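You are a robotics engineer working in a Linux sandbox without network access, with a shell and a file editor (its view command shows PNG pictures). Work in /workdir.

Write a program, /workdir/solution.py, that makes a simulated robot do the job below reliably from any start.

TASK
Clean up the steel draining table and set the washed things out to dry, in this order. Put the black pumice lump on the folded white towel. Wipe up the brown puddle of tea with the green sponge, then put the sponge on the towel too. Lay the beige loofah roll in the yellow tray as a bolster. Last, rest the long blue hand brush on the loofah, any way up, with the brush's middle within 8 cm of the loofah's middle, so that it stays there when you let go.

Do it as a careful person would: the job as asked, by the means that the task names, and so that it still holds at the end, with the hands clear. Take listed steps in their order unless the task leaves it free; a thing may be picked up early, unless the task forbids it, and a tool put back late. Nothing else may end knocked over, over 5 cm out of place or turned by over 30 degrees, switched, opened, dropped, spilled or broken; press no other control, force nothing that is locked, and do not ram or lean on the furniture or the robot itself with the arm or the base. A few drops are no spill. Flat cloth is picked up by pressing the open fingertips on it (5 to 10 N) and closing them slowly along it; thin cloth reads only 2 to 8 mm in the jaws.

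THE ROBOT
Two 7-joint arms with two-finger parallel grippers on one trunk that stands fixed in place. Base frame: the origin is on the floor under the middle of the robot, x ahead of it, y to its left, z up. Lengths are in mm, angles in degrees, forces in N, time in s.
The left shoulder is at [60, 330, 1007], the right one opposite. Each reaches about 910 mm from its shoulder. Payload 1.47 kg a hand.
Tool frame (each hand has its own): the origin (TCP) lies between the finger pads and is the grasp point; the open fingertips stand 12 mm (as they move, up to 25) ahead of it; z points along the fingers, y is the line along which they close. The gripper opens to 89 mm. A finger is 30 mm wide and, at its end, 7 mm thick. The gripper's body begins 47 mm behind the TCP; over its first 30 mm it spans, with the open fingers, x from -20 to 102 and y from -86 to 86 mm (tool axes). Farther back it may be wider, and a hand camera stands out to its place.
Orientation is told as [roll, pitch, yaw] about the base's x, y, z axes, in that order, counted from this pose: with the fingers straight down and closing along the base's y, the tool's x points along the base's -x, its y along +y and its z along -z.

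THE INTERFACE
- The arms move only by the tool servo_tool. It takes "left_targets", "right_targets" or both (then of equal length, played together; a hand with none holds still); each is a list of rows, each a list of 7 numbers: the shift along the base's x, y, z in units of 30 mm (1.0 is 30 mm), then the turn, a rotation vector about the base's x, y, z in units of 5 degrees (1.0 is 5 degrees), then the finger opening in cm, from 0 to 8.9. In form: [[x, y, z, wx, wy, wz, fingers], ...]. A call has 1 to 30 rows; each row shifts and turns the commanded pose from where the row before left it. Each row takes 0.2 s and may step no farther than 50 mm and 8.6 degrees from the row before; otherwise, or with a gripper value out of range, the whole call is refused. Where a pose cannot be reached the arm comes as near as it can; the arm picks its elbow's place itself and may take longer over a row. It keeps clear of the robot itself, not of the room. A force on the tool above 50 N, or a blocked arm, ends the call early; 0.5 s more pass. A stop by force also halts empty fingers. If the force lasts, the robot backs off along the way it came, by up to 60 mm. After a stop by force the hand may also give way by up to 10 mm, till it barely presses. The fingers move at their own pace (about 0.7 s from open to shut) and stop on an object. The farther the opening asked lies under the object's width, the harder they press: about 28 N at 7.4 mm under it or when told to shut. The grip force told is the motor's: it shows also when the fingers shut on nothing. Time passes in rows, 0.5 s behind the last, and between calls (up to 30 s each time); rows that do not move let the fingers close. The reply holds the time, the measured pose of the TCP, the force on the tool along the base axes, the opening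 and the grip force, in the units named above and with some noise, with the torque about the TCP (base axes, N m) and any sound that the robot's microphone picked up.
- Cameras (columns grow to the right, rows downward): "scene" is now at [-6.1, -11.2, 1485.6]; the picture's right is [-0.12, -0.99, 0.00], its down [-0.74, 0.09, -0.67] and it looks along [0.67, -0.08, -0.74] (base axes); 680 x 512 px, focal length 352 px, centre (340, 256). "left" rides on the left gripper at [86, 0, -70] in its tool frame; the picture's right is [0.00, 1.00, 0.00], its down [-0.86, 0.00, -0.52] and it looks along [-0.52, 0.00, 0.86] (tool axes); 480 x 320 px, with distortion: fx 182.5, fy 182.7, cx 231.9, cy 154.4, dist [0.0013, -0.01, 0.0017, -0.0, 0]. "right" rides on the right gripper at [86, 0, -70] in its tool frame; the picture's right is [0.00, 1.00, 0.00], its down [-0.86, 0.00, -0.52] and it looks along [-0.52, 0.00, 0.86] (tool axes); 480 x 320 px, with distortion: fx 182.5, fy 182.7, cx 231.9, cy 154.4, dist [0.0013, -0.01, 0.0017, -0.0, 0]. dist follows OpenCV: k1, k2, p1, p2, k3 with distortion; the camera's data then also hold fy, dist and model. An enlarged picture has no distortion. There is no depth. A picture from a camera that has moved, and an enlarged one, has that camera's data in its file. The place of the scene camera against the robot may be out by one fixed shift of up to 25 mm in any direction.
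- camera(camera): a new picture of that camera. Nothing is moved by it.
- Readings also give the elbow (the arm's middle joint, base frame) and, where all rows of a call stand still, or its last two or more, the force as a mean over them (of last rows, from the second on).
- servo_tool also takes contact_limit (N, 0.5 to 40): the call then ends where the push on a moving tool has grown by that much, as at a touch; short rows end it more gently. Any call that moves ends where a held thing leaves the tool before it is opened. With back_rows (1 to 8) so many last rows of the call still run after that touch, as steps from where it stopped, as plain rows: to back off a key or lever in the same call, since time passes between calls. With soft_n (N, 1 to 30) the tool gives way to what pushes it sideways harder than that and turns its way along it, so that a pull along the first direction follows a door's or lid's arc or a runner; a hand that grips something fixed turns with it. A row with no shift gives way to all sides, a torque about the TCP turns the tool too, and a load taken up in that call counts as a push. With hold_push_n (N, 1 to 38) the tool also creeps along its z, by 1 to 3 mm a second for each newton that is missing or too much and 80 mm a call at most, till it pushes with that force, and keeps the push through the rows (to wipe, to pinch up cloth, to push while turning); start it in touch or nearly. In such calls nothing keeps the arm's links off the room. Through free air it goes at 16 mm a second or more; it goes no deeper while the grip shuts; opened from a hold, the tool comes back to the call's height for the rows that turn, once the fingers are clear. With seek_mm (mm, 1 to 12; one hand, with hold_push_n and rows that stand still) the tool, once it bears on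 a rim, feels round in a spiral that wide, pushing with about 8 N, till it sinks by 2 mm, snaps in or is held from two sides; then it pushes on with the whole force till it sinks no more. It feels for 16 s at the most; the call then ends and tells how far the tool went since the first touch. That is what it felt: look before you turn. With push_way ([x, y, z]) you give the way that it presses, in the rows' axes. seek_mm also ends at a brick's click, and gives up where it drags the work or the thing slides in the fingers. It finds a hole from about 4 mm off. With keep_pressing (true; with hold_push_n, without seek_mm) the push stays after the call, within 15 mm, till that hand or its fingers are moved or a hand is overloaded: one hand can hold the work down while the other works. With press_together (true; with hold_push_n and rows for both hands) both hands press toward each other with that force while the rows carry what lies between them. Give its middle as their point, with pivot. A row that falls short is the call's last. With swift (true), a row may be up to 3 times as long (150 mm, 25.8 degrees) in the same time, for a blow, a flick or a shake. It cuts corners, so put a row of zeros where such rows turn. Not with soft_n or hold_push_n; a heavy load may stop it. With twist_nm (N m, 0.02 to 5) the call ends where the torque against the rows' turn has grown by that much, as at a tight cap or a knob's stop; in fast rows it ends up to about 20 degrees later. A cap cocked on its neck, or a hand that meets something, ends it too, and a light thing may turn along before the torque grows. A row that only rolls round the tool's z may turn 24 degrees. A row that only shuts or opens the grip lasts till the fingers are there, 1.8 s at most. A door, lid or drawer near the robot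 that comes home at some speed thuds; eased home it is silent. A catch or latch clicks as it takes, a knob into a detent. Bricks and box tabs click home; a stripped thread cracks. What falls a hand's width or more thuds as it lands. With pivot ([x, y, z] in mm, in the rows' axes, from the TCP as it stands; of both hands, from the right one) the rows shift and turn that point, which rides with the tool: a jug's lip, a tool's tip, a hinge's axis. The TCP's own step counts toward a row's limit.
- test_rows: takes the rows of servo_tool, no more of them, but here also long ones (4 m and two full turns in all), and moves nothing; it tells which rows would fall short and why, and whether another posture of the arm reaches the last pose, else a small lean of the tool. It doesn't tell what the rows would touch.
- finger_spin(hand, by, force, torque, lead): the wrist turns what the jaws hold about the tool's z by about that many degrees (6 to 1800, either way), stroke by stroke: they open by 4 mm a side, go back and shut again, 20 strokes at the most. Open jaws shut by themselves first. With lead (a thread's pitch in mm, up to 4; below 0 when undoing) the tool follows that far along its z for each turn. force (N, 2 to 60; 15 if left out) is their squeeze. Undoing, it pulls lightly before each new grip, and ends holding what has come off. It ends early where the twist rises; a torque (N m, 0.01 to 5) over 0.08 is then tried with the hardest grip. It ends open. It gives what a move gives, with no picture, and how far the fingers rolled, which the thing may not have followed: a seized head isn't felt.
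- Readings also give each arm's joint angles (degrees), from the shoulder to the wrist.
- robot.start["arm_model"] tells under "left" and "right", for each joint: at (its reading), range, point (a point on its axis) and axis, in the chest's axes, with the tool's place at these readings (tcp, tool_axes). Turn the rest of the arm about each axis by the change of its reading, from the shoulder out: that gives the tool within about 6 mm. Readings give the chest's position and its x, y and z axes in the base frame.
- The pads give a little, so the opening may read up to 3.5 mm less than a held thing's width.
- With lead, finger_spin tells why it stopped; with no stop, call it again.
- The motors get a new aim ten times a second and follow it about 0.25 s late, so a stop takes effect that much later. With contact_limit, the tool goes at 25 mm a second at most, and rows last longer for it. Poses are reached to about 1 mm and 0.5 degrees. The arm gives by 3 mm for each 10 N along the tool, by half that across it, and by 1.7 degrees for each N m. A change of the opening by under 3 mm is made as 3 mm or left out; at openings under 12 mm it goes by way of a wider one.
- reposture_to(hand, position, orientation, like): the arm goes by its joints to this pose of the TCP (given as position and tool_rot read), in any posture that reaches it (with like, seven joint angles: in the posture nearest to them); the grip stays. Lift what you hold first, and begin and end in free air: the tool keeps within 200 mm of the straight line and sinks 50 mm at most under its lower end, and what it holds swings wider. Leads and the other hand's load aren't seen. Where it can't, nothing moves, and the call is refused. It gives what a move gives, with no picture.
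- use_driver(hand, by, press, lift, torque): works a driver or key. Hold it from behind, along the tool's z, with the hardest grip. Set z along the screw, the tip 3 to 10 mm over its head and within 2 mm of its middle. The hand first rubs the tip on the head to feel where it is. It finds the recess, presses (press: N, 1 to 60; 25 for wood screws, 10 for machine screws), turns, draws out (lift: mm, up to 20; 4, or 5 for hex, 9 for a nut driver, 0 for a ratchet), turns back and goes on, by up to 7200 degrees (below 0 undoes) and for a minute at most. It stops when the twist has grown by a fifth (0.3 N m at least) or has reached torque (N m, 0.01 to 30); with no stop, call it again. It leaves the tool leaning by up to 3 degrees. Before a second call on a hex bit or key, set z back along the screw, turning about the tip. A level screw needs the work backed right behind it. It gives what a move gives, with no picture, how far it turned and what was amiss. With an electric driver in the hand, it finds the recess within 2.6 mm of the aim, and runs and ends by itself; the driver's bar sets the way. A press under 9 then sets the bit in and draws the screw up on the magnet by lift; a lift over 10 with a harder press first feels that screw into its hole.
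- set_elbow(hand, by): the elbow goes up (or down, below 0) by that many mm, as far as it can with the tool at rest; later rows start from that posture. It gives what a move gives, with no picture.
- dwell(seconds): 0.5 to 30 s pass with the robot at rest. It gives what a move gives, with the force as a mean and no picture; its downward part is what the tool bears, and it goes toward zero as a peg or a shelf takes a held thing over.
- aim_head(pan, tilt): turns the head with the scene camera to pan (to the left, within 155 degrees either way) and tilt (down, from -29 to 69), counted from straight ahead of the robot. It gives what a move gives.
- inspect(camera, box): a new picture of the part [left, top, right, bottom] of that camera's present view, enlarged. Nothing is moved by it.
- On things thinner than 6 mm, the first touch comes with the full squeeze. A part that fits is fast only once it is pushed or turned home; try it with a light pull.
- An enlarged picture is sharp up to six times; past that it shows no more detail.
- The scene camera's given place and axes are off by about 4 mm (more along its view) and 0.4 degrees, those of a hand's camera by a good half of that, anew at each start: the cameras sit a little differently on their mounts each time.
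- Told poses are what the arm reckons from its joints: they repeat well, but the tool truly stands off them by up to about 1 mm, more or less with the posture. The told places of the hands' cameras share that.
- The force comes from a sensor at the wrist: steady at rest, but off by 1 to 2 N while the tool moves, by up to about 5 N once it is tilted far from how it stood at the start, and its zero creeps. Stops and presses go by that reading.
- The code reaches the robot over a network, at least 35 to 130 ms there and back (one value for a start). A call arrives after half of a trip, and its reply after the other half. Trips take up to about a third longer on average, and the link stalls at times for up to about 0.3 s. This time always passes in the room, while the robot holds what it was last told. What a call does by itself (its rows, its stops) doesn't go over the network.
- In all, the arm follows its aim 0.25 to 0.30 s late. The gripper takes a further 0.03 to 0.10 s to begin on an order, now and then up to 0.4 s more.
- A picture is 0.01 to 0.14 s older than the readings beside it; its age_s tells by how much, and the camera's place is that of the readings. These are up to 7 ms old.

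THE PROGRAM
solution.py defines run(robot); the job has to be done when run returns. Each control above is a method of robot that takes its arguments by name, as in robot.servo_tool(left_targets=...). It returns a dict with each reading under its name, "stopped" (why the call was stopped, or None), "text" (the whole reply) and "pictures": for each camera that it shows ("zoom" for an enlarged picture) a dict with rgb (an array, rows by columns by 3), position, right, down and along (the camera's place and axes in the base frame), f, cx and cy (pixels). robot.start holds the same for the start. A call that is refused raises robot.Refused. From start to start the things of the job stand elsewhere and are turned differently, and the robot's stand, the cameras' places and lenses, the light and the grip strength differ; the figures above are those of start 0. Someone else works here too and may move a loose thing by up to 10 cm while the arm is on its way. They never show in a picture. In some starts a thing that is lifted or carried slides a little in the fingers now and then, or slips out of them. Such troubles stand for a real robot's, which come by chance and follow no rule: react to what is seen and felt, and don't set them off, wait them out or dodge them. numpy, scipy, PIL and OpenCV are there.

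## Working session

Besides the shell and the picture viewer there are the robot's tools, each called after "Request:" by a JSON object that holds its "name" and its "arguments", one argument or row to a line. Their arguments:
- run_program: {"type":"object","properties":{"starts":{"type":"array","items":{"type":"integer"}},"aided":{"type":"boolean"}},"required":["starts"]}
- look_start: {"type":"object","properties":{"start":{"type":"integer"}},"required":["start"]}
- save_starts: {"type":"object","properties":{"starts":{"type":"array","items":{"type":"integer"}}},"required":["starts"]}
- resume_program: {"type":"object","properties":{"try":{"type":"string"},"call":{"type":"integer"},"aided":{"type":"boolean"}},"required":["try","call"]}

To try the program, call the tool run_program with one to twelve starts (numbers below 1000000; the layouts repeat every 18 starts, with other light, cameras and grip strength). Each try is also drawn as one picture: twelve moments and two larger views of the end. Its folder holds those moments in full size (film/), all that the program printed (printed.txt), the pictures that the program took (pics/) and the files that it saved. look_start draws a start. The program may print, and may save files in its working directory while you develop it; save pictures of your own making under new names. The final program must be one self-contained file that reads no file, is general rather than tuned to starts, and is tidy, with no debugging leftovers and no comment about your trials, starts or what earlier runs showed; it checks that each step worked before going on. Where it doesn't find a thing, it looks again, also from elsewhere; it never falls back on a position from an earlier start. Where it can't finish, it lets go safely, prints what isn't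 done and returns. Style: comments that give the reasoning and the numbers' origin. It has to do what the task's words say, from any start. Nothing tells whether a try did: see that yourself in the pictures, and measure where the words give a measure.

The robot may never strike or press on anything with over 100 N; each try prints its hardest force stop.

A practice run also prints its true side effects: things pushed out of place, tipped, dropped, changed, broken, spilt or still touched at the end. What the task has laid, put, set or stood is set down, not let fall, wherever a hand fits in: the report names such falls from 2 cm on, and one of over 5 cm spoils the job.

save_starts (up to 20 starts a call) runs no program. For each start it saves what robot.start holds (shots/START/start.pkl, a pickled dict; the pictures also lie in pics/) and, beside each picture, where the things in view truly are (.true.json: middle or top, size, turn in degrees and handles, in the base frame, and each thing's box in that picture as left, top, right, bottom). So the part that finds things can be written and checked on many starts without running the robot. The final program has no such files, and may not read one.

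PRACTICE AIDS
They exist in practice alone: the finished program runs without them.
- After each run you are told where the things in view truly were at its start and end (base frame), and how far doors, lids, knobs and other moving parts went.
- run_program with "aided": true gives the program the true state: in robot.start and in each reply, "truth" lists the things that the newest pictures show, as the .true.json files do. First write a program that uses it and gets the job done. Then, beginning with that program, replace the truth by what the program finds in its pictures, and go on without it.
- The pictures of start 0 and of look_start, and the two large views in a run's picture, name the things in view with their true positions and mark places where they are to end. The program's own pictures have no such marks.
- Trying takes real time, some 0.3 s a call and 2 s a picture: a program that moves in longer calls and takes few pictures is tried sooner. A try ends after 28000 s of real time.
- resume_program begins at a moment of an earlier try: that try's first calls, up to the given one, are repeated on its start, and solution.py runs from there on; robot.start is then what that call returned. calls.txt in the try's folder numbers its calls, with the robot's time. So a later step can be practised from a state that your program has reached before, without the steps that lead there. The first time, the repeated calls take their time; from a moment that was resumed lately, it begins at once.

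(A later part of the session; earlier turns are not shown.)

View /workdir/v/a.png

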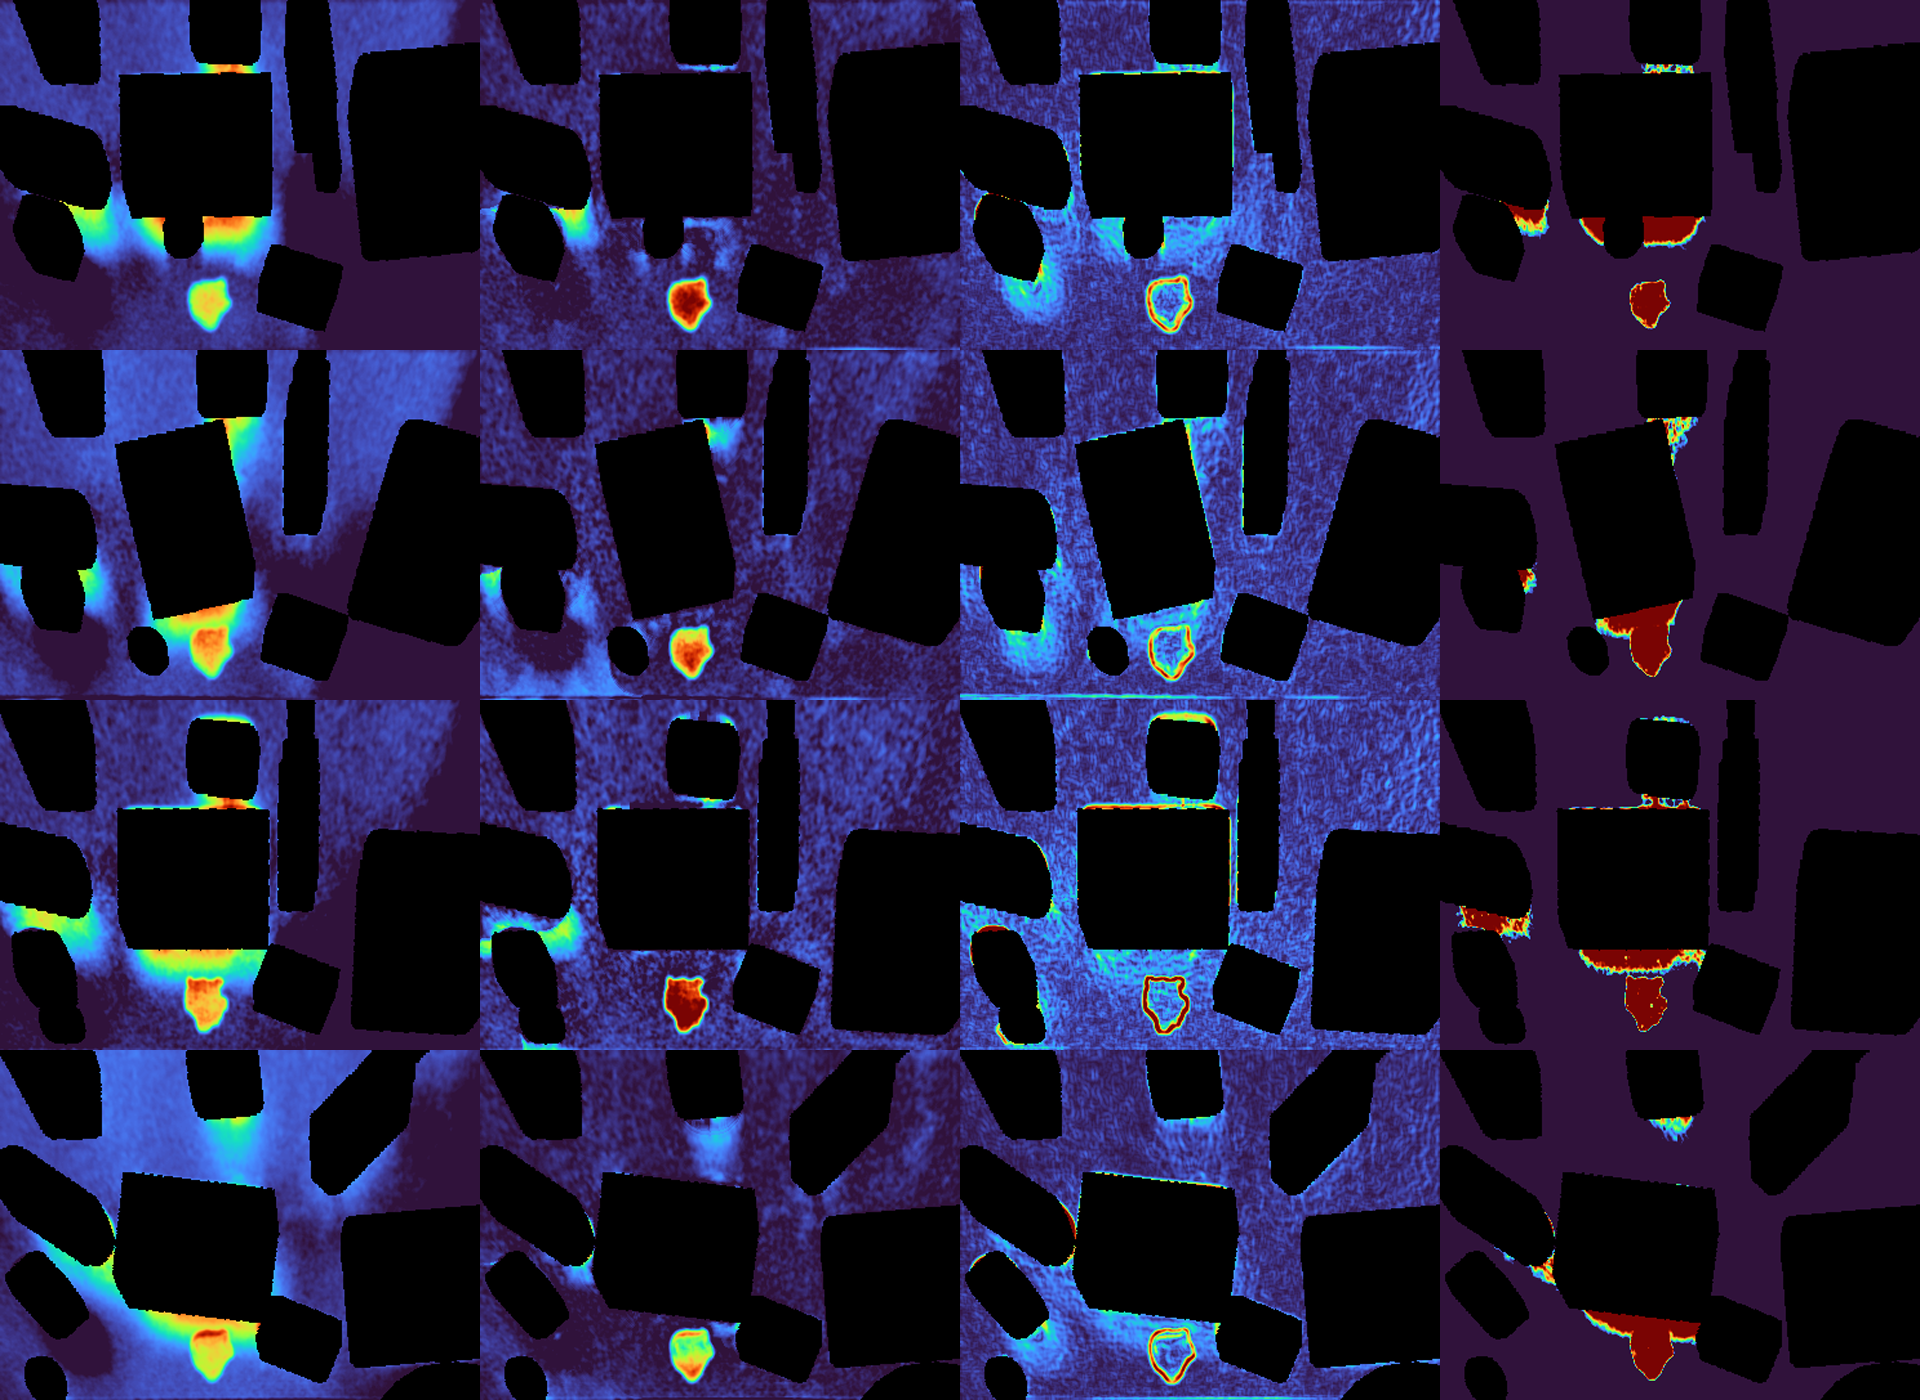

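```bash
cd /workdir && ls -la . src dev && wc -l src/* && cat src/a_geometry.py src/b_models.py
```

```text
.:
total 52
drwxr-xr-x  9 agent agent 4096 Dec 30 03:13 .
drwxr-xr-x 22 root  root  4096 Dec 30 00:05 ..
drwxr-xr-x  2 agent agent 4096 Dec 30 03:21 dev
-rw-r--r--  1 agent agent  714 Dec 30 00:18 mont.py
drwxr-xr-x  2 agent agent 4096 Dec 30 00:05 pics
drwxr-xr-x 46 agent agent 4096 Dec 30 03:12 runs
drwxr-xr-x 20 agent agent 4096 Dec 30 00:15 shots
-rw-r--r--  1 agent agent 5847 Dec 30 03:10 solution.py
drwxr-xr-x  2 agent agent 4096 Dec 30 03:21 src
drwxr-xr-x  3 agent agent 4096 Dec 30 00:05 start0
-rw-r--r--  1 agent agent 1006 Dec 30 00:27 util.py
drwxr-xr-x  2 agent agent 4096 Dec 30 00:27 v

dev:
total 128
drwxr-xr-x 2 agent agent 4096 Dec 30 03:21 .
drwxr-xr-x 9 agent agent 4096 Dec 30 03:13 ..
-rw-r--r-- 1 agent agent 2535 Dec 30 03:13 c1.py
-rw-r--r-- 1 agent agent  913 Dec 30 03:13 c2.py
-rw-r--r-- 1 agent agent 1022 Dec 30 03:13 data.py
-rw-r--r-- 1 agent agent 2166 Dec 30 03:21 dv.py
-rw-r--r-- 1 agent agent 1164 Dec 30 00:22 e1.py
-rw-r--r-- 1 agent agent  905 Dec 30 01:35 e10.py
-rw-r--r-- 1 agent agent 1064 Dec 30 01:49 e11.py
-rw-r--r-- 1 agent agent 2357 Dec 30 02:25 e12.py
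-rw-r--r-- 1 agent agent 1331 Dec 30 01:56 e13.py
-rw-r--r-- 1 agent agent  749 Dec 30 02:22 e14.py
-rw-r--r-- 1 agent agent  980 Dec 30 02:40 e15.py
-rw-r--r-- 1 agent agent 1445 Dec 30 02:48 e16.py
-rw-r--r-- 1 agent agent 1104 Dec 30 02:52 e17.py
-rw-r--r-- 1 agent agent 1819 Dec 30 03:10 e18.py
-rw-r--r-- 1 agent agent  162 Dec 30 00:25 e2.py
-rw-r--r-- 1 agent agent 2663 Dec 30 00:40 e3.py
-rw-r--r-- 1 agent agent 1058 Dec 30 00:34 e4.py
-rw-r--r-- 1 agent agent 1534 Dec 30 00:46 e5.py
-rw-r--r-- 1 agent agent 1214 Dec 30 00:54 e6.py
-rw-r--r-- 1 agent agent 1106 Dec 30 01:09 e7.py
-rw-r--r-- 1 agent agent 1293 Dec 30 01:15 e8.py
-rw-r--r-- 1 agent agent  956 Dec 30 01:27 e9.py
-rw-r--r-- 1 agent agent  606 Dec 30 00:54 eh.py
-rw-r--r-- 1 agent agent 4028 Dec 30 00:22 lib0.py
-rw-r--r-- 1 agent agent  594 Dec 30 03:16 t1.py
-rw-r--r-- 1 agent agent 1550 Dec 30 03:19 t2.py
-rw-r--r-- 1 agent agent  933 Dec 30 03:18 t3.py
-rw-r--r-- 1 agent agent  507 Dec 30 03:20 t4.py
-rw-r--r-- 1 agent agent 1614 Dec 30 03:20 t5.py
-rw-r--r-- 1 agent agent 1794 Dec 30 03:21 t6.py

src:
total 40
drwxr-xr-x 2 agent agent  4096 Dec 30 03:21 .
drwxr-xr-x 9 agent agent  4096 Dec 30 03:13 ..
-rw-r--r-- 1 agent agent  3521 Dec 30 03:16 a_geometry.py
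-rw-r--r-- 1 agent agent  6800 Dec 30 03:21 b_models.py
-rw-r--r-- 1 agent agent 13749 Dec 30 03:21 c_vision.py
-rw-r--r-- 1 agent agent  3950 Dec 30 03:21 d_world.py
   99 src/a_geometry.py
  120 src/b_models.py
  248 src/c_vision.py
   74 src/d_world.py
  541 total
"""Clear the steel draining table and set the washed things out to dry.

The pumice goes on the towel, the sponge wipes up the tea and follows it, the loofah goes into the
tray and the brush on to the loofah.

Seeing: each thing is a few rounded boxes of one colour, whose outline is fitted to the pictures of
the head and the hands. Moving: the same boxes are the obstacles among which grips and paths are
chosen. Every grip and every set-down is preceded by a fresh look and followed by a check.

Lengths are in mm, angles in degrees, forces in N. A pose is a 4 x 4 matrix in the base frame.
"""
from collections import namedtuple
from itertools import product

import cv2
import numpy as np
from scipy.spatial.transform import Rotation

# ---------------------------------------------------------------------------------------------------
# Geometry
# ---------------------------------------------------------------------------------------------------

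UP = np.array([0.0, 0.0, 1.0])


def wrap(angle, period=360.0):
    return (angle + period / 2) % period - period / 2


def frame(position=(0, 0, 0), yaw=0.0, pitch=0.0, roll=0.0):
    pose = np.eye(4)
    pose[:3, :3] = Rotation.from_euler("xyz", [roll, pitch, yaw], degrees=True).as_matrix()
    pose[:3, 3] = position
    return pose


def shifted(pose, by):
    pose = pose.copy()
    pose[:3, 3] += by
    return pose


def inverse(pose):
    return np.linalg.inv(pose)


def carried(pose, points):
    """Points of a pose's own frame in the base frame; a stack of poses gives a stack of results."""
    return np.asarray(points) @ np.swapaxes(pose[..., :3, :3], -1, -2) + pose[..., None, :3, 3]


def local(pose, point):
    return (point - pose[:3, 3]) @ pose[:3, :3]


def bearing(vector):
    return np.degrees(np.arctan2(vector[1], vector[0]))


def apart(a, b):
    """The distance and the angle between two poses."""
    cosine = (np.trace(a[:3, :3].T @ b[:3, :3]) - 1) / 2
    return np.linalg.norm(a[:3, 3] - b[:3, 3]), np.degrees(np.arccos(np.clip(cosine, -1, 1)))


# Directions spread evenly over a sphere (Fibonacci lattice).
_K = np.arange(160) + 0.5
_Z = 1 - _K / 80
DIRECTIONS = np.c_[np.sqrt(1 - _Z ** 2) * np.cos(2.39996 * _K), np.sqrt(1 - _Z ** 2) * np.sin(2.39996 * _K), _Z]


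class Box:
    """A box given by its three ranges. Its corners are rounded by one radius or by one for each axis."""

    def __init__(self, x, y, z, corner=0.0):
        low, high = np.sort(np.array([x, y, z], float)).T
        self.middle, self.half = (low + high) / 2, (high - low) / 2
        radii = np.minimum(corner, self.half)
        self.radius = radii.min()
        bulge = DIRECTIONS * (radii > 0)
        bulge /= np.maximum(np.linalg.norm(bulge, axis=1, keepdims=True), 1e-9)
        self.skin = np.unique(self.middle + np.sign(DIRECTIONS) * (self.half - radii) + radii * bulge, axis=0)

    def balls(self):
        """Rows of x, y, z and radius: balls that fill the box, near enough for a 4 mm wall not to pass."""
        core = self.half - self.radius
        axes = [np.linspace(-c, c, int(np.ceil(2 * c / (8 + 1.2 * self.radius))) + 1) for c in core]
        points = self.middle + np.array(list(product(*axes)))
        return np.c_[points, np.full(len(points), self.radius)]

    def distance(self, points):
        beyond = np.abs(points - self.middle) - (self.half - self.radius)
        return np.linalg.norm(np.maximum(beyond, 0), axis=-1) + np.minimum(beyond.max(-1), 0) - self.radius


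def span(size):
    return -size / 2, size / 2


# ---------------------------------------------------------------------------------------------------
# The things, the furniture and the robot. Sizes are measured; each frame lies in its thing's middle.
# ---------------------------------------------------------------------------------------------------

TOP = 860.0                      # height of the table top
TABLE = np.array([560.0, 760.0])  # its depth and width; its frame has x towards the wall and z = 0 on it

# Ranges of hue (0 yellow, 90 red, -40 green, -135 blue), saturation and brightness, as View measures
# them. The lower limits of brightness keep out the dim mirror images in the steel.
Colour = namedtuple("Colour", "hue saturation brightness")
GREEN = Colour((-70, -20), (0.36, 2), (0.15, 9))
BLUE = Colour((-155, -124), (0.33, 2), (0.15, 9))
CYAN = Colour((-126, -95), (0.33, 2), (0.05, 9))
YELLOW = Colour((17, 40), (0.32, 2), (0.25, 9))
LEMON = Colour((0, 17), (0.3, 2), (0.5, 9))
BEIGE = Colour((14, 40), (0.15, 0.36), (0.7, 9))
STRAW = Colour((5, 32), (0.12, 0.38), (0.3, 9))
BROWN = Colour((10, 40), (0.17, 0.7), (0.3, 9))
BLACK = Colour((-215, -55), (-1, 0.3), (0.001, 0.85))    # bluish, unlike the shadows between the things
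SOOT = Colour((-999, 999), (-1, 0.3), (0.001, 0.7))
WHITE = Colour((-999, 999), (-1, 0.12), (1.4, 9))

# painted: the convex parts that show the colour, as points. solid: the boxes to keep clear of.
# stances: the ways it can lie, as (roll about its long axis, height of its middle).
# period: the turn about the vertical after which it looks the same.
Shape = namedtuple("Shape", "colour painted solid stances period")


def hull(*boxes):
    return np.vstack([box.skin for box in boxes])


def plain(colour, box, other_stances=()):
    return Shape(colour, [box.skin], [box], [(0, box.half[2]), *other_stances], 180)


# The brush has its head towards +x and its bristles towards -z.
BRUSH_BLUE = [hull(Box((-18, 92), span(33), (9, 24), (6, 6, 4)), Box((-18, 142), span(26), (9, 24), (6, 6, 4))),
              hull(Box((-6, 10), span(22), (14, 32), 8), Box((-142, -126), span(17), (21, 37), 8))]
BRUSH_BLOCK = Box((-20, 142), span(36), (8, 24), 4)
BRUSH_HANDLE = Box((-142, 8), span(22), (15, 37), 8)
BRISTLES = Box((-16, 140), span(44), (-39, 8), 6)
TRAY_WALLS = [Box((s * 96, s * 103), span(146), span(40)) for s in (1, -1)] + \
             [Box(span(206), (s * 66, s * 73), span(40)) for s in (1, -1)]
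SPOUT = Box((-80, 40), span(38), (58, 78), 6)

# In the order in which they are looked for: a thing found explains pixels that would mislead later.
SHAPES = {
    "sponge": plain(GREEN, Box(span(100), span(66), span(32), 3), other_stances=[(90, 33)]),
    "cup": Shape(CYAN, [hull(Box(span(59), span(59), (25, 28), (30, 30, 0)),
                             Box(span(46), span(46), span(55), (23, 23, 0)))],
                 [Box(span(60), span(60), span(55), 10)], [(0, 27.5)], 15),
    "brush": Shape(BLUE, BRUSH_BLUE, [BRUSH_BLOCK, BRUSH_HANDLE, BRISTLES],
                   [(0, 39), (180, 27), (90, 18), (-90, 18)], 360),
    "tray": Shape(YELLOW, [hull(Box(span(207), span(147), (16, 20), (18, 18, 0)),
                                Box(span(192), span(132), span(40), (14, 14, 0)))],
                  TRAY_WALLS + [Box(span(200), span(140), (-20, -16))], [(0, 20)], 180),
    "soap": plain(LEMON, Box(span(92), span(57), span(36), 14)),
    "dispenser": Shape(SOOT, [SPOUT.skin], [SPOUT, Box((-25, 82), span(78), span(156), 15),
                                             Box((12, 38), span(26), (78, 100), 8)], [(0, 78)], 180),
    "towel": Shape(WHITE, [Box(span(230), span(166), (-27, 26), (28, 12, 26)).skin],
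                   [Box(span(238), span(176), (-27, 32), 15)], [(0, 27)], 180),
    "loofah": Shape(BEIGE, [Box(span(150), span(59), span(59), (8, 30, 30)).skin],
                    [Box(span(151), span(61), span(61), 22)], [(0, 30.5)], 180),
    "pumice": plain(BLACK, Box(span(54), span(40), span(30), (22, 17, 12))),
}
# Seen from close above, the steel glares as white as the towel, and the robot's own dark chest looks
# like the spout. These two are taken from the head's pictures alone.
HEAD_ONLY = ("towel", "dispenser")

# What stands round the table, in the table's frame.
ROOM = [
    Box(span(TABLE[0]), span(TABLE[1]), (-100, 0)),    # the top itself
    Box((285, 400), span(3000), (-900, 1500)),         # the wall behind it
    Box((120, 290), (-330, 1200), (425, 900)),         # the shelf on that wall
    Box((-300, 290), (385, 1100), (-300, 45)),         # the sink
    Box((0, 290), (560, 760), (0, 420)),               # its tap
    Box((-1000, 290), (-1000, -640), (-900, 1500)),    # the drying rack and the wall on the right
]

HANDS = ("left", "right")
SHOULDER = {"left": np.array([60.0, 330.0, 1007.0]), "right": np.array([60.0, -330.0, 1007.0])}
FLIP = frame(pitch=180)          # the tool's axes at the orientation [0, 0, 0]
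OPEN = 89.0


def fingertip(opening):
    """How far the tips stand ahead of the TCP: they swing forward as they close."""
    return np.interp(opening, [40, 60, 70, OPEN], [24, 21, 18, 12])


def hand_boxes(opening):
    """The hand in the tool frame: both fingers (three boxes each), then the body, camera and flange."""
    inner, tip = opening / 2, fingertip(opening)
    boxes = []
    for s in (1, -1):
        boxes += [Box(span(30), (s * inner, s * (inner + 7)), (tip - 22, tip), 3),
                  Box(span(30), (s * inner, s * (inner + 15)), (tip - 55, tip - 20), 6),
                  Box(span(26), (s * 25, s * (inner + 42)), (-90, tip - 55), 12)]
    return boxes + [Box(span(44), span(104), (-110, -47), 15), Box((-52, 42), span(104), (-150, -80), 25),
                    Box((70, 106), span(36), (-98, -58), 10), Box((35, 85), span(20), (-145, -90), 10),
                    Box(span(100), span(100), (-300, -140), 50)]


def arm_solids(model, angles, chest):
    """The arm's links as capsules, from the robot's own model of its joints."""
    moved, points, axes = chest, [], []
    for point, axis, at, angle in zip(model["point"], model["axis"], model["at"], angles):
        points.append(carried(moved, [point])[0])
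        axes.append(moved[:3, :3] @ axis)
        turn = np.eye(4)
        turn[:3, :3] = Rotation.from_rotvec(np.multiply(axis, angle - at), degrees=True).as_matrix()
        moved = moved @ shifted(turn, point - turn[:3, :3] @ point)
    forearm = points[4] + axes[4] * ((points[3] - points[4]) @ axes[4])     # it leaves the elbow sideways
    wrist = points[6] + axes[6] * ((points[4] - points[6]) @ axes[6])
    chain = [points[1] - 200 * UP, points[1], points[2], points[3], forearm, points[4], wrist]
    return [np.r_[a + radius * DIRECTIONS, b + radius * DIRECTIONS]
            for a, b, radius in zip(chain, chain[1:], (85, 85, 80, 75, 72, 62))]
```

```bash
cd /workdir && cat src/c_vision.py src/d_world.py
```

```text
# ---------------------------------------------------------------------------------------------------
# Seeing
# ---------------------------------------------------------------------------------------------------

def band(value, limits, soft):
    """+1 well inside the limits, 0 on them, -1 well outside."""
    return np.clip(np.minimum(value - limits[0], limits[1] - value) / soft, -1, 1)


class View:
    """One picture, free of distortion and colour cast, with what the robot hides in it marked."""

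    def __init__(self, picture, in_the_way, from_head, shift=(0, 0, 0)):
        self.from_head = from_head
        rgb, f = picture["rgb"], picture["f"]
        self.lens = np.array([[f, 0, picture["cx"] - 0.5], [0, picture.get("fy", f), picture["cy"] - 0.5], [0, 0, 1]])
        if "dist" in picture:
            rgb = cv2.undistort(rgb, self.lens, np.asarray(picture["dist"], float))
        self.rgb = rgb
        self.axes = np.array([picture["right"], picture["down"], picture["along"]], float)
        self.position = np.asarray(picture["position"], float) + shift
        self.size = np.array(rgb.shape[1::-1])
        self.clear = (self.mask(in_the_way, grow=2) == 0) & rgb.any(2)

        # Ratios of the channels do not depend on the shading. The steel, the tiles and the sink are grey
        # and fill most of any view, so the commonest ratio is the colour cast. The 8 tames dark noise.
        log = np.log(cv2.GaussianBlur(rgb.astype(np.float32), (0, 0), 0.7) + 8)
        chroma = log[..., [0, 2]] - log[..., [1]]
        sample = chroma[self.clear & (log[..., 1] > np.log(60)) & (log.max(2) < np.log(245))][::5]
        cast = np.zeros(2, np.float32)
        for radius in (0.25, 0.15, 0.1, 0.05, 0.05):
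            near = sample[np.linalg.norm(sample - cast, axis=1) < radius]
            cast = np.median(near, 0) if len(near) else cast
        self.chroma, self.light = chroma - cast, log[..., 1]
        self.saturation = np.linalg.norm(self.chroma, axis=2)
        self.hue = wrap(np.degrees(np.arctan2(self.chroma[..., 0], -self.chroma[..., 1])) + 90) - 90

    def set_table(self, table):
        """Mark the table top and measure brightness against its bare steel (the part without glare)."""
        self.on_table = self.mask([carried(table, ROOM[0].skin * (1, 1, 0))]) > 0
        steel = self.light[self.on_table & self.clear & (self.saturation < 0.1)]
        self.brightness = self.light - np.percentile(steel if len(steel) > 200 else self.light, 25)
        self.matches = {}

    def project(self, points):
        seen = (np.asarray(points) - self.position) @ self.axes.T
        seen[..., 2] = np.maximum(seen[..., 2], 15)
        return (seen / seen[..., 2:] @ self.lens.T)[..., :2]

    def unproject(self, pixels, height):
        """Where the lines of sight through these pixels reach a height."""
        rays = np.c_[pixels, np.ones(len(pixels))] @ np.linalg.inv(self.lens).T @ self.axes
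        return self.position + rays * (height - self.position[2]) / np.minimum(rays[:, 2:], -1e-3)

    def scale(self, point):
        """Millimetres for each pixel at a point."""
        return max((point - self.position) @ self.axes[2], 50) / self.lens[0, 0]

    def outlines(self, solids):
        solids = [points for points in solids if ((points - self.position) @ self.axes[2]).max() > 20]
        return [cv2.convexHull(self.project(points).astype(np.float32))[:, 0] for points in solids]

    def mask(self, solids, grow=0):
        mask = fill(self.outlines(solids), np.zeros(2, int), self.size)
        return cv2.dilate(mask, np.ones((2 * grow + 1,) * 2, np.uint8))

    def match(self, colour):
        """From +1 where a pixel has the colour to -1 where it has not."""
        if colour not in self.matches:
            self.matches[colour] = np.minimum.reduce([
                band(self.hue, colour.hue, 1.7 / (self.saturation + 0.01)),    # pale colours have a vague hue
                band(self.saturation, colour.saturation, 0.06),
                band(self.brightness, np.log(colour.brightness), 0.2)]).astype(np.float32)
        return self.matches[colour]


def fill(outlines, low, high):
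    """The pixels from low to high that lie within any of the outlines (drawn to a sixteenth of a pixel)."""
    mask = np.zeros((high - low)[::-1], np.uint8)
    for outline in outlines:
        cv2.fillConvexPoly(mask, np.round((outline - low) * 16).astype(np.int32), 1, shift=4)
    return mask


def skins(boxes, pose):
    return [carried(pose, box.skin) for box in boxes]


def find_table(view):
    """The rectangle of the table's size, round the sponge or tray, that has the most contrast on its sides."""
    cell = 6.0
    steps = np.arange(-200, 1400, cell), np.arange(-1000, 1000, cell)
    grid = np.stack([*np.meshgrid(*steps, indexing="ij"), np.full((len(steps[0]), len(steps[1])), TOP)], -1)
    vivid = (view.saturation > 0.35) & ((np.abs(view.hue + 40) < 20) | (np.abs(view.hue - 25) < 8))
    layers = np.dstack([view.light, 3 * view.chroma, vivid]).astype(np.float32)
    layers[~view.clear] = np.nan
    depth, width = np.round(TABLE / cell).astype(int)

    def best_at(yaw):
        points = carried(frame(yaw=yaw), grid)
        plan = cv2.remap(layers, view.project(points).astype(np.float32), None, cv2.INTER_LINEAR,
                         borderValue=(np.nan,) * 4)
        score = 0
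        for axis, length, reach in ((0, width, depth // 2), (1, depth, width // 2)):
            change = np.roll(plan[..., :3], -1, axis) - np.roll(plan[..., :3], 1, axis)
            # Hidden parts count as a middling edge; the camera's unknown shift may scale the plan by 4 %.
            edge = np.nan_to_num(np.minimum(np.linalg.norm(change, axis=2), 0.3), nan=0.1)
            edge = cv2.blur(edge, (length, 1) if axis == 0 else (1, length))
            edge = cv2.dilate(edge, np.ones((5, 1) if axis == 0 else (1, 5), np.uint8))
            score = score + np.roll(edge, reach, axis) + np.roll(edge, -reach, axis)
        things = cv2.blur(np.nan_to_num(plan[..., 3]), (width, depth))
        facing = (grid[..., 0] > TABLE[0] / 2) & (np.abs(grid[..., 1]) < TABLE[1] / 2)   # robot at its front
        score = (score + np.minimum(things, 0.08) * 4) * (things > 0.01) * facing
        best = np.unravel_index(np.argmax(cv2.GaussianBlur(score, (0, 0), 1.5)), score.shape)
        return score[best], yaw, points[best]

    _, yaw, _ = max(map(best_at, range(-80, 81, 2)), key=lambda found: found[0])
    score, yaw, middle = max(map(best_at, yaw + np.arange(-2, 2.1, 0.5)), key=lambda found: found[0])
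    return frame(middle, yaw), score


# fit: how much of the outline's visible area has the thing's colour, from -1 to 1.
# seen: how much of the outline is visible, summed over the views.
Sighting = namedtuple("Sighting", "pose fit seen")
FREEDOMS = ("x", "y", "z", "roll", "pitch", "yaw")
ON_THE_FLAT = ("x", "y", "yaw")


def within(view, evidence, solids):
    """The evidence within the solids' outline, the number of pixels with any, and the outline's area."""
    outlines = view.outlines(solids)
    if not outlines:
        return 0, 0, 1
    corners = np.vstack(outlines)
    low = np.clip(corners.min(0), 0, view.size).astype(int)
    high = np.clip(corners.max(0) + 2, 0, view.size).astype(int)
    if (high <= low).any():
        return 0, 0, 1
    inside = evidence[low[1]:high[1], low[0]:high[0]][fill(outlines, low, high) > 0]
    return inside.sum(), np.count_nonzero(inside), max(sum(map(cv2.contourArea, outlines)), 1)


class Fitter:
    """Lays a thing's outline over the pixels of its colour in several views at once."""

    # Things that account for pixels which have another thing's colour, or which hide it.
    MISLEADING = {"loofah": ["brush"], "tray": ["brush"], "pumice": ["dispenser"], "towel": ["pumice"]}

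    def __init__(self, name, views, others):
        self.name, self.shape, self.views, self.evidence = name, SHAPES[name], views, []
        for view in views:
            evidence = view.match(self.shape.colour).copy()
            # What may stand in front of the thing says nothing about it.
            for cover in {GREEN, BLUE, CYAN} | ({BEIGE} if name == "tray" else set()):
                if cover != self.shape.colour:
                    evidence[(view.match(cover) > 0) & (evidence < 0)] = 0
            for other in set(self.MISLEADING.get(name, [])) & set(others):
                evidence[view.mask(skins(SHAPES[other].solid, others[other]), grow=2) > 0] = 0
            if name in ("towel", "pumice"):      # off the table there are white tiles and dark corners
                evidence[~view.on_table & (evidence > 0)] = 0
            self.evidence.append(evidence * view.clear)

    def sums(self, pose):
        solids = [carried(pose, points) for points in self.shape.painted]
        return np.array([within(view, evidence, solids) for view, evidence in zip(self.views, self.evidence)])

    def weights(self, pose):
        """Square millimetres for each pixel at table height, so that near and far views count alike."""
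        return np.array([view.scale(view.unproject(view.project(pose[None, :3, 3]), TOP)[0]) ** 2
                         for view in self.views])

    def score(self, pose):
        """For choosing between poses. The brush's blue alone looks much the same whichever way up it is."""
        evidence = self.sums(pose)[:, 0]
        if self.name == "brush":
            evidence = evidence + [0.3 * within(view, np.maximum(view.match(STRAW), 0) * view.clear,
                                                skins([BRISTLES], pose))[0] for view in self.views]
        return evidence @ self.weights(pose)

    def judge(self, pose):
        sums = self.sums(pose)
        evidence, visible, _ = self.weights(pose) @ sums
        return Sighting(pose, evidence / max(visible, 1), np.minimum(sums[:, 1] / sums[:, 2], 1).sum())

    def refine(self, pose, free=ON_THE_FLAT, axes=np.eye(3), step=8.0):
        """Pattern search in some of the six freedoms, along and about the given axes."""
        weights = self.weights(pose)
        reach = np.abs(self.shape.painted[0]).max()
        best = self.sums(pose)[:, 0] @ weights
        while step > 0.3:
            before = best
            for index, sign in product(map(FREEDOMS.index, free), (1, -1)):
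                move, trial = axes[:, index % 3] * sign * step, pose.copy()
                if index < 3:
                    trial[:3, 3] += move
                else:       # a turn that moves the thing's ends by the step
                    trial[:3, :3] = cv2.Rodrigues(move / reach)[0] @ pose[:3, :3]
                score = self.sums(trial)[:, 0] @ weights
                if score > best + 2 * step:      # a slight price on moving keeps hidden ends where they were
                    pose, best = trial, score
            if best == before:
                step /= 2
        return self.judge(pose)

    def search(self, floor):
        """Try every stance and turn at the strongest patches of the colour. floor(point) is the height
        of what a thing would lie on there, or None off the table."""
        patch = self.shape.painted[0].mean(0)
        size = np.median(np.ptp(self.shape.painted[0], axis=0))
        starts = {stance: [] for stance in self.shape.stances}
        for view, evidence in zip(self.views, self.evidence):
            sigma = max(0.3 * size / view.scale(view.unproject([view.size / 2], TOP)[0]), 2)
            density = cv2.GaussianBlur(np.maximum(evidence, 0), (0, 0), sigma)
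            peaks = np.argwhere((density == cv2.dilate(density, np.ones((9, 9), np.uint8))) & (density > 0.12))
            peaks = peaks[np.argsort(-density[tuple(peaks.T)]), ::-1][:60]
            levels = map(floor, view.unproject(peaks, TOP + self.shape.stances[0][1] + patch[2] + 25))
            spots = [(pixel, level) for pixel, level in zip(peaks, levels) if level is not None]
            for (pixel, level), (roll, height) in product(spots[:5], starts):
                trials = []
                for yaw in range(0, self.shape.period, 15):
                    pose = frame((0, 0, level + height), yaw, 0, roll)
                    middle = carried(pose, [patch])[0]
                    pose = shifted(pose, view.unproject([pixel], middle[2])[0] - middle)
                    trials.append((self.sums(pose)[:, 0] @ self.weights(pose), pose))
                starts[roll, height] += sorted(trials, key=lambda trial: -trial[0])[:3]
        found = [self.refine(pose, step=16) for trials in starts.values()
                 for _, pose in sorted(trials, key=lambda trial: -trial[0])[:6]]
        found = [sighting for sighting in found if floor(sighting.pose[:3, 3]) is not None]
        return max(found, key=lambda sighting: self.score(sighting.pose), default=None)


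def camera_shift(camera, pairs):
    """The shift of the head's camera that brings the places where it sees things on to those where the
    hands' cameras see them. Raising the camera draws every place towards it."""
    rows, gaps = [], []
    for by_head, by_hand in pairs:
        sight = by_head - camera
        rows.append(np.c_[np.eye(2), -sight[:2] / sight[2]])
        gaps.append((by_hand - by_head)[:2])
    rows, gaps, trust = np.array(rows), np.array(gaps), np.ones(len(pairs))
    for _ in range(10):     # a pair is good to about 4 mm; one that is far off has been moved or mistaken
        weighted = rows * trust[:, None, None]
        shift = np.linalg.solve(np.einsum("nij,nik->jk", weighted, rows) + np.eye(3) * (4 / 15) ** 2,
                                np.einsum("nij,ni->j", weighted, gaps))
        trust = 1 / (1 + (np.linalg.norm(rows @ shift - gaps, axis=1) / 6) ** 2)
    return shift, int((trust > 0.3).sum())


class World:
    """Where the table and the things are believed to be."""

    def __init__(self, table):
        self.table = table
        self.poses = {}
        self.fresh = set()       # the things that the latest look confirmed

    def on_table(self, point, margin=0.0):
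        return (np.abs(local(self.table, point)[:2]) < TABLE / 2 - margin).all()

    def over(self, name, point, margin=0.0):
        """Whether a point lies within the footprint of the towel or the tray."""
        half = np.abs(SHAPES[name].painted[0]).max(0)[:2]
        return name in self.poses and (np.abs(local(self.poses[name], point)[:2]) < half - margin).all()

    def floor(self, name, point):
        """The height of what the named thing would lie on at a point, or None off the table."""
        if name not in ("towel", "tray", "dispenser"):
            if self.over("towel", point, 10):
                return TOP + 54
            if self.over("tray", point, 10):
                return TOP + 4
        return TOP if self.on_table(point, -15) else None

    def update(self, views, held=()):
        """Follow each thing from where it was, and search the whole table for it too: it may have been moved."""
        self.fresh = set()
        for name in SHAPES:
            usable = [view for view in views if view.from_head or name not in HEAD_ONLY]
            if name in held or not usable:
                continue
            fitter = Fitter(name, usable, self.poses)
            best = fitter.search(lambda point: self.floor(name, point))
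            if name in self.poses:
                there = fitter.judge(self.poses[name])
                followed = fitter.refine(self.poses[name])
                # Where the old place is hidden, only a thing in plain view proves that it has moved.
                hidden = there.seen < 0.5 and there.fit > -0.5
                if best is None or (hidden and (best.fit < 0.75 or best.seen < 0.9)) \
                        or fitter.score(best.pose) < 1.08 * fitter.score(followed.pose):
                    best = followed
            if best is not None and best.fit > 0.45 and best.seen > 0.4:
                self.poses[name] = self.facing_the_room(best.pose) if name == "dispenser" else best.pose
                self.fresh.add(name)

    def facing_the_room(self, pose):
        """The spout looks the same from both ends; the dispenser's body is at the end by the wall."""
        if pose[:3, 0] @ self.table[:3, 0] > 0:
            return pose
        return pose @ frame(SPOUT.middle * (2, 2, 0), 180)

    def tea(self, view):
        """Points on the table top, 2 mm apart, that the view shows as wet, and the share of the table it shows.

        The steel mirrors the yellow things in the same brown, but softly; tea has a sharp edge.
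        """
        cell = 2.0
        steps = [np.arange(-size / 2 + 8, size / 2 - 8, cell) for size in TABLE]
        grid = carried(self.table, np.stack(np.meshgrid(*steps, [0.0], indexing="ij"), -1)[:, :, 0])
        covered = view.mask([points for name, pose in self.poses.items()
                             for points in skins(SHAPES[name].solid, pose)], grow=3) > 0
        warmth = view.chroma[..., 0] - view.chroma[..., 1]
        layers = np.dstack([warmth, view.match(BROWN), view.clear & ~covered]).astype(np.float32)
        plan = cv2.remap(layers, view.project(grid).astype(np.float32), None, cv2.INTER_LINEAR)
        bare = plan[..., 2] > 0.99
        warmth = cv2.GaussianBlur(plan[..., 0], (0, 0), 0.7)
        # An opening with a disc wider than any puddle leaves the mirror images and takes the tea away.
        disc = cv2.getStructuringElement(cv2.MORPH_ELLIPSE, (51, 51))
        rise = warmth - cv2.morphologyEx(np.where(bare, warmth, 0.7).astype(np.float32), cv2.MORPH_OPEN, disc)
        slope = cv2.morphologyEx(warmth, cv2.MORPH_GRADIENT, np.ones((3, 3), np.uint8))
        return grid, bare, warmth, rise, slope, plan[..., 1]
```

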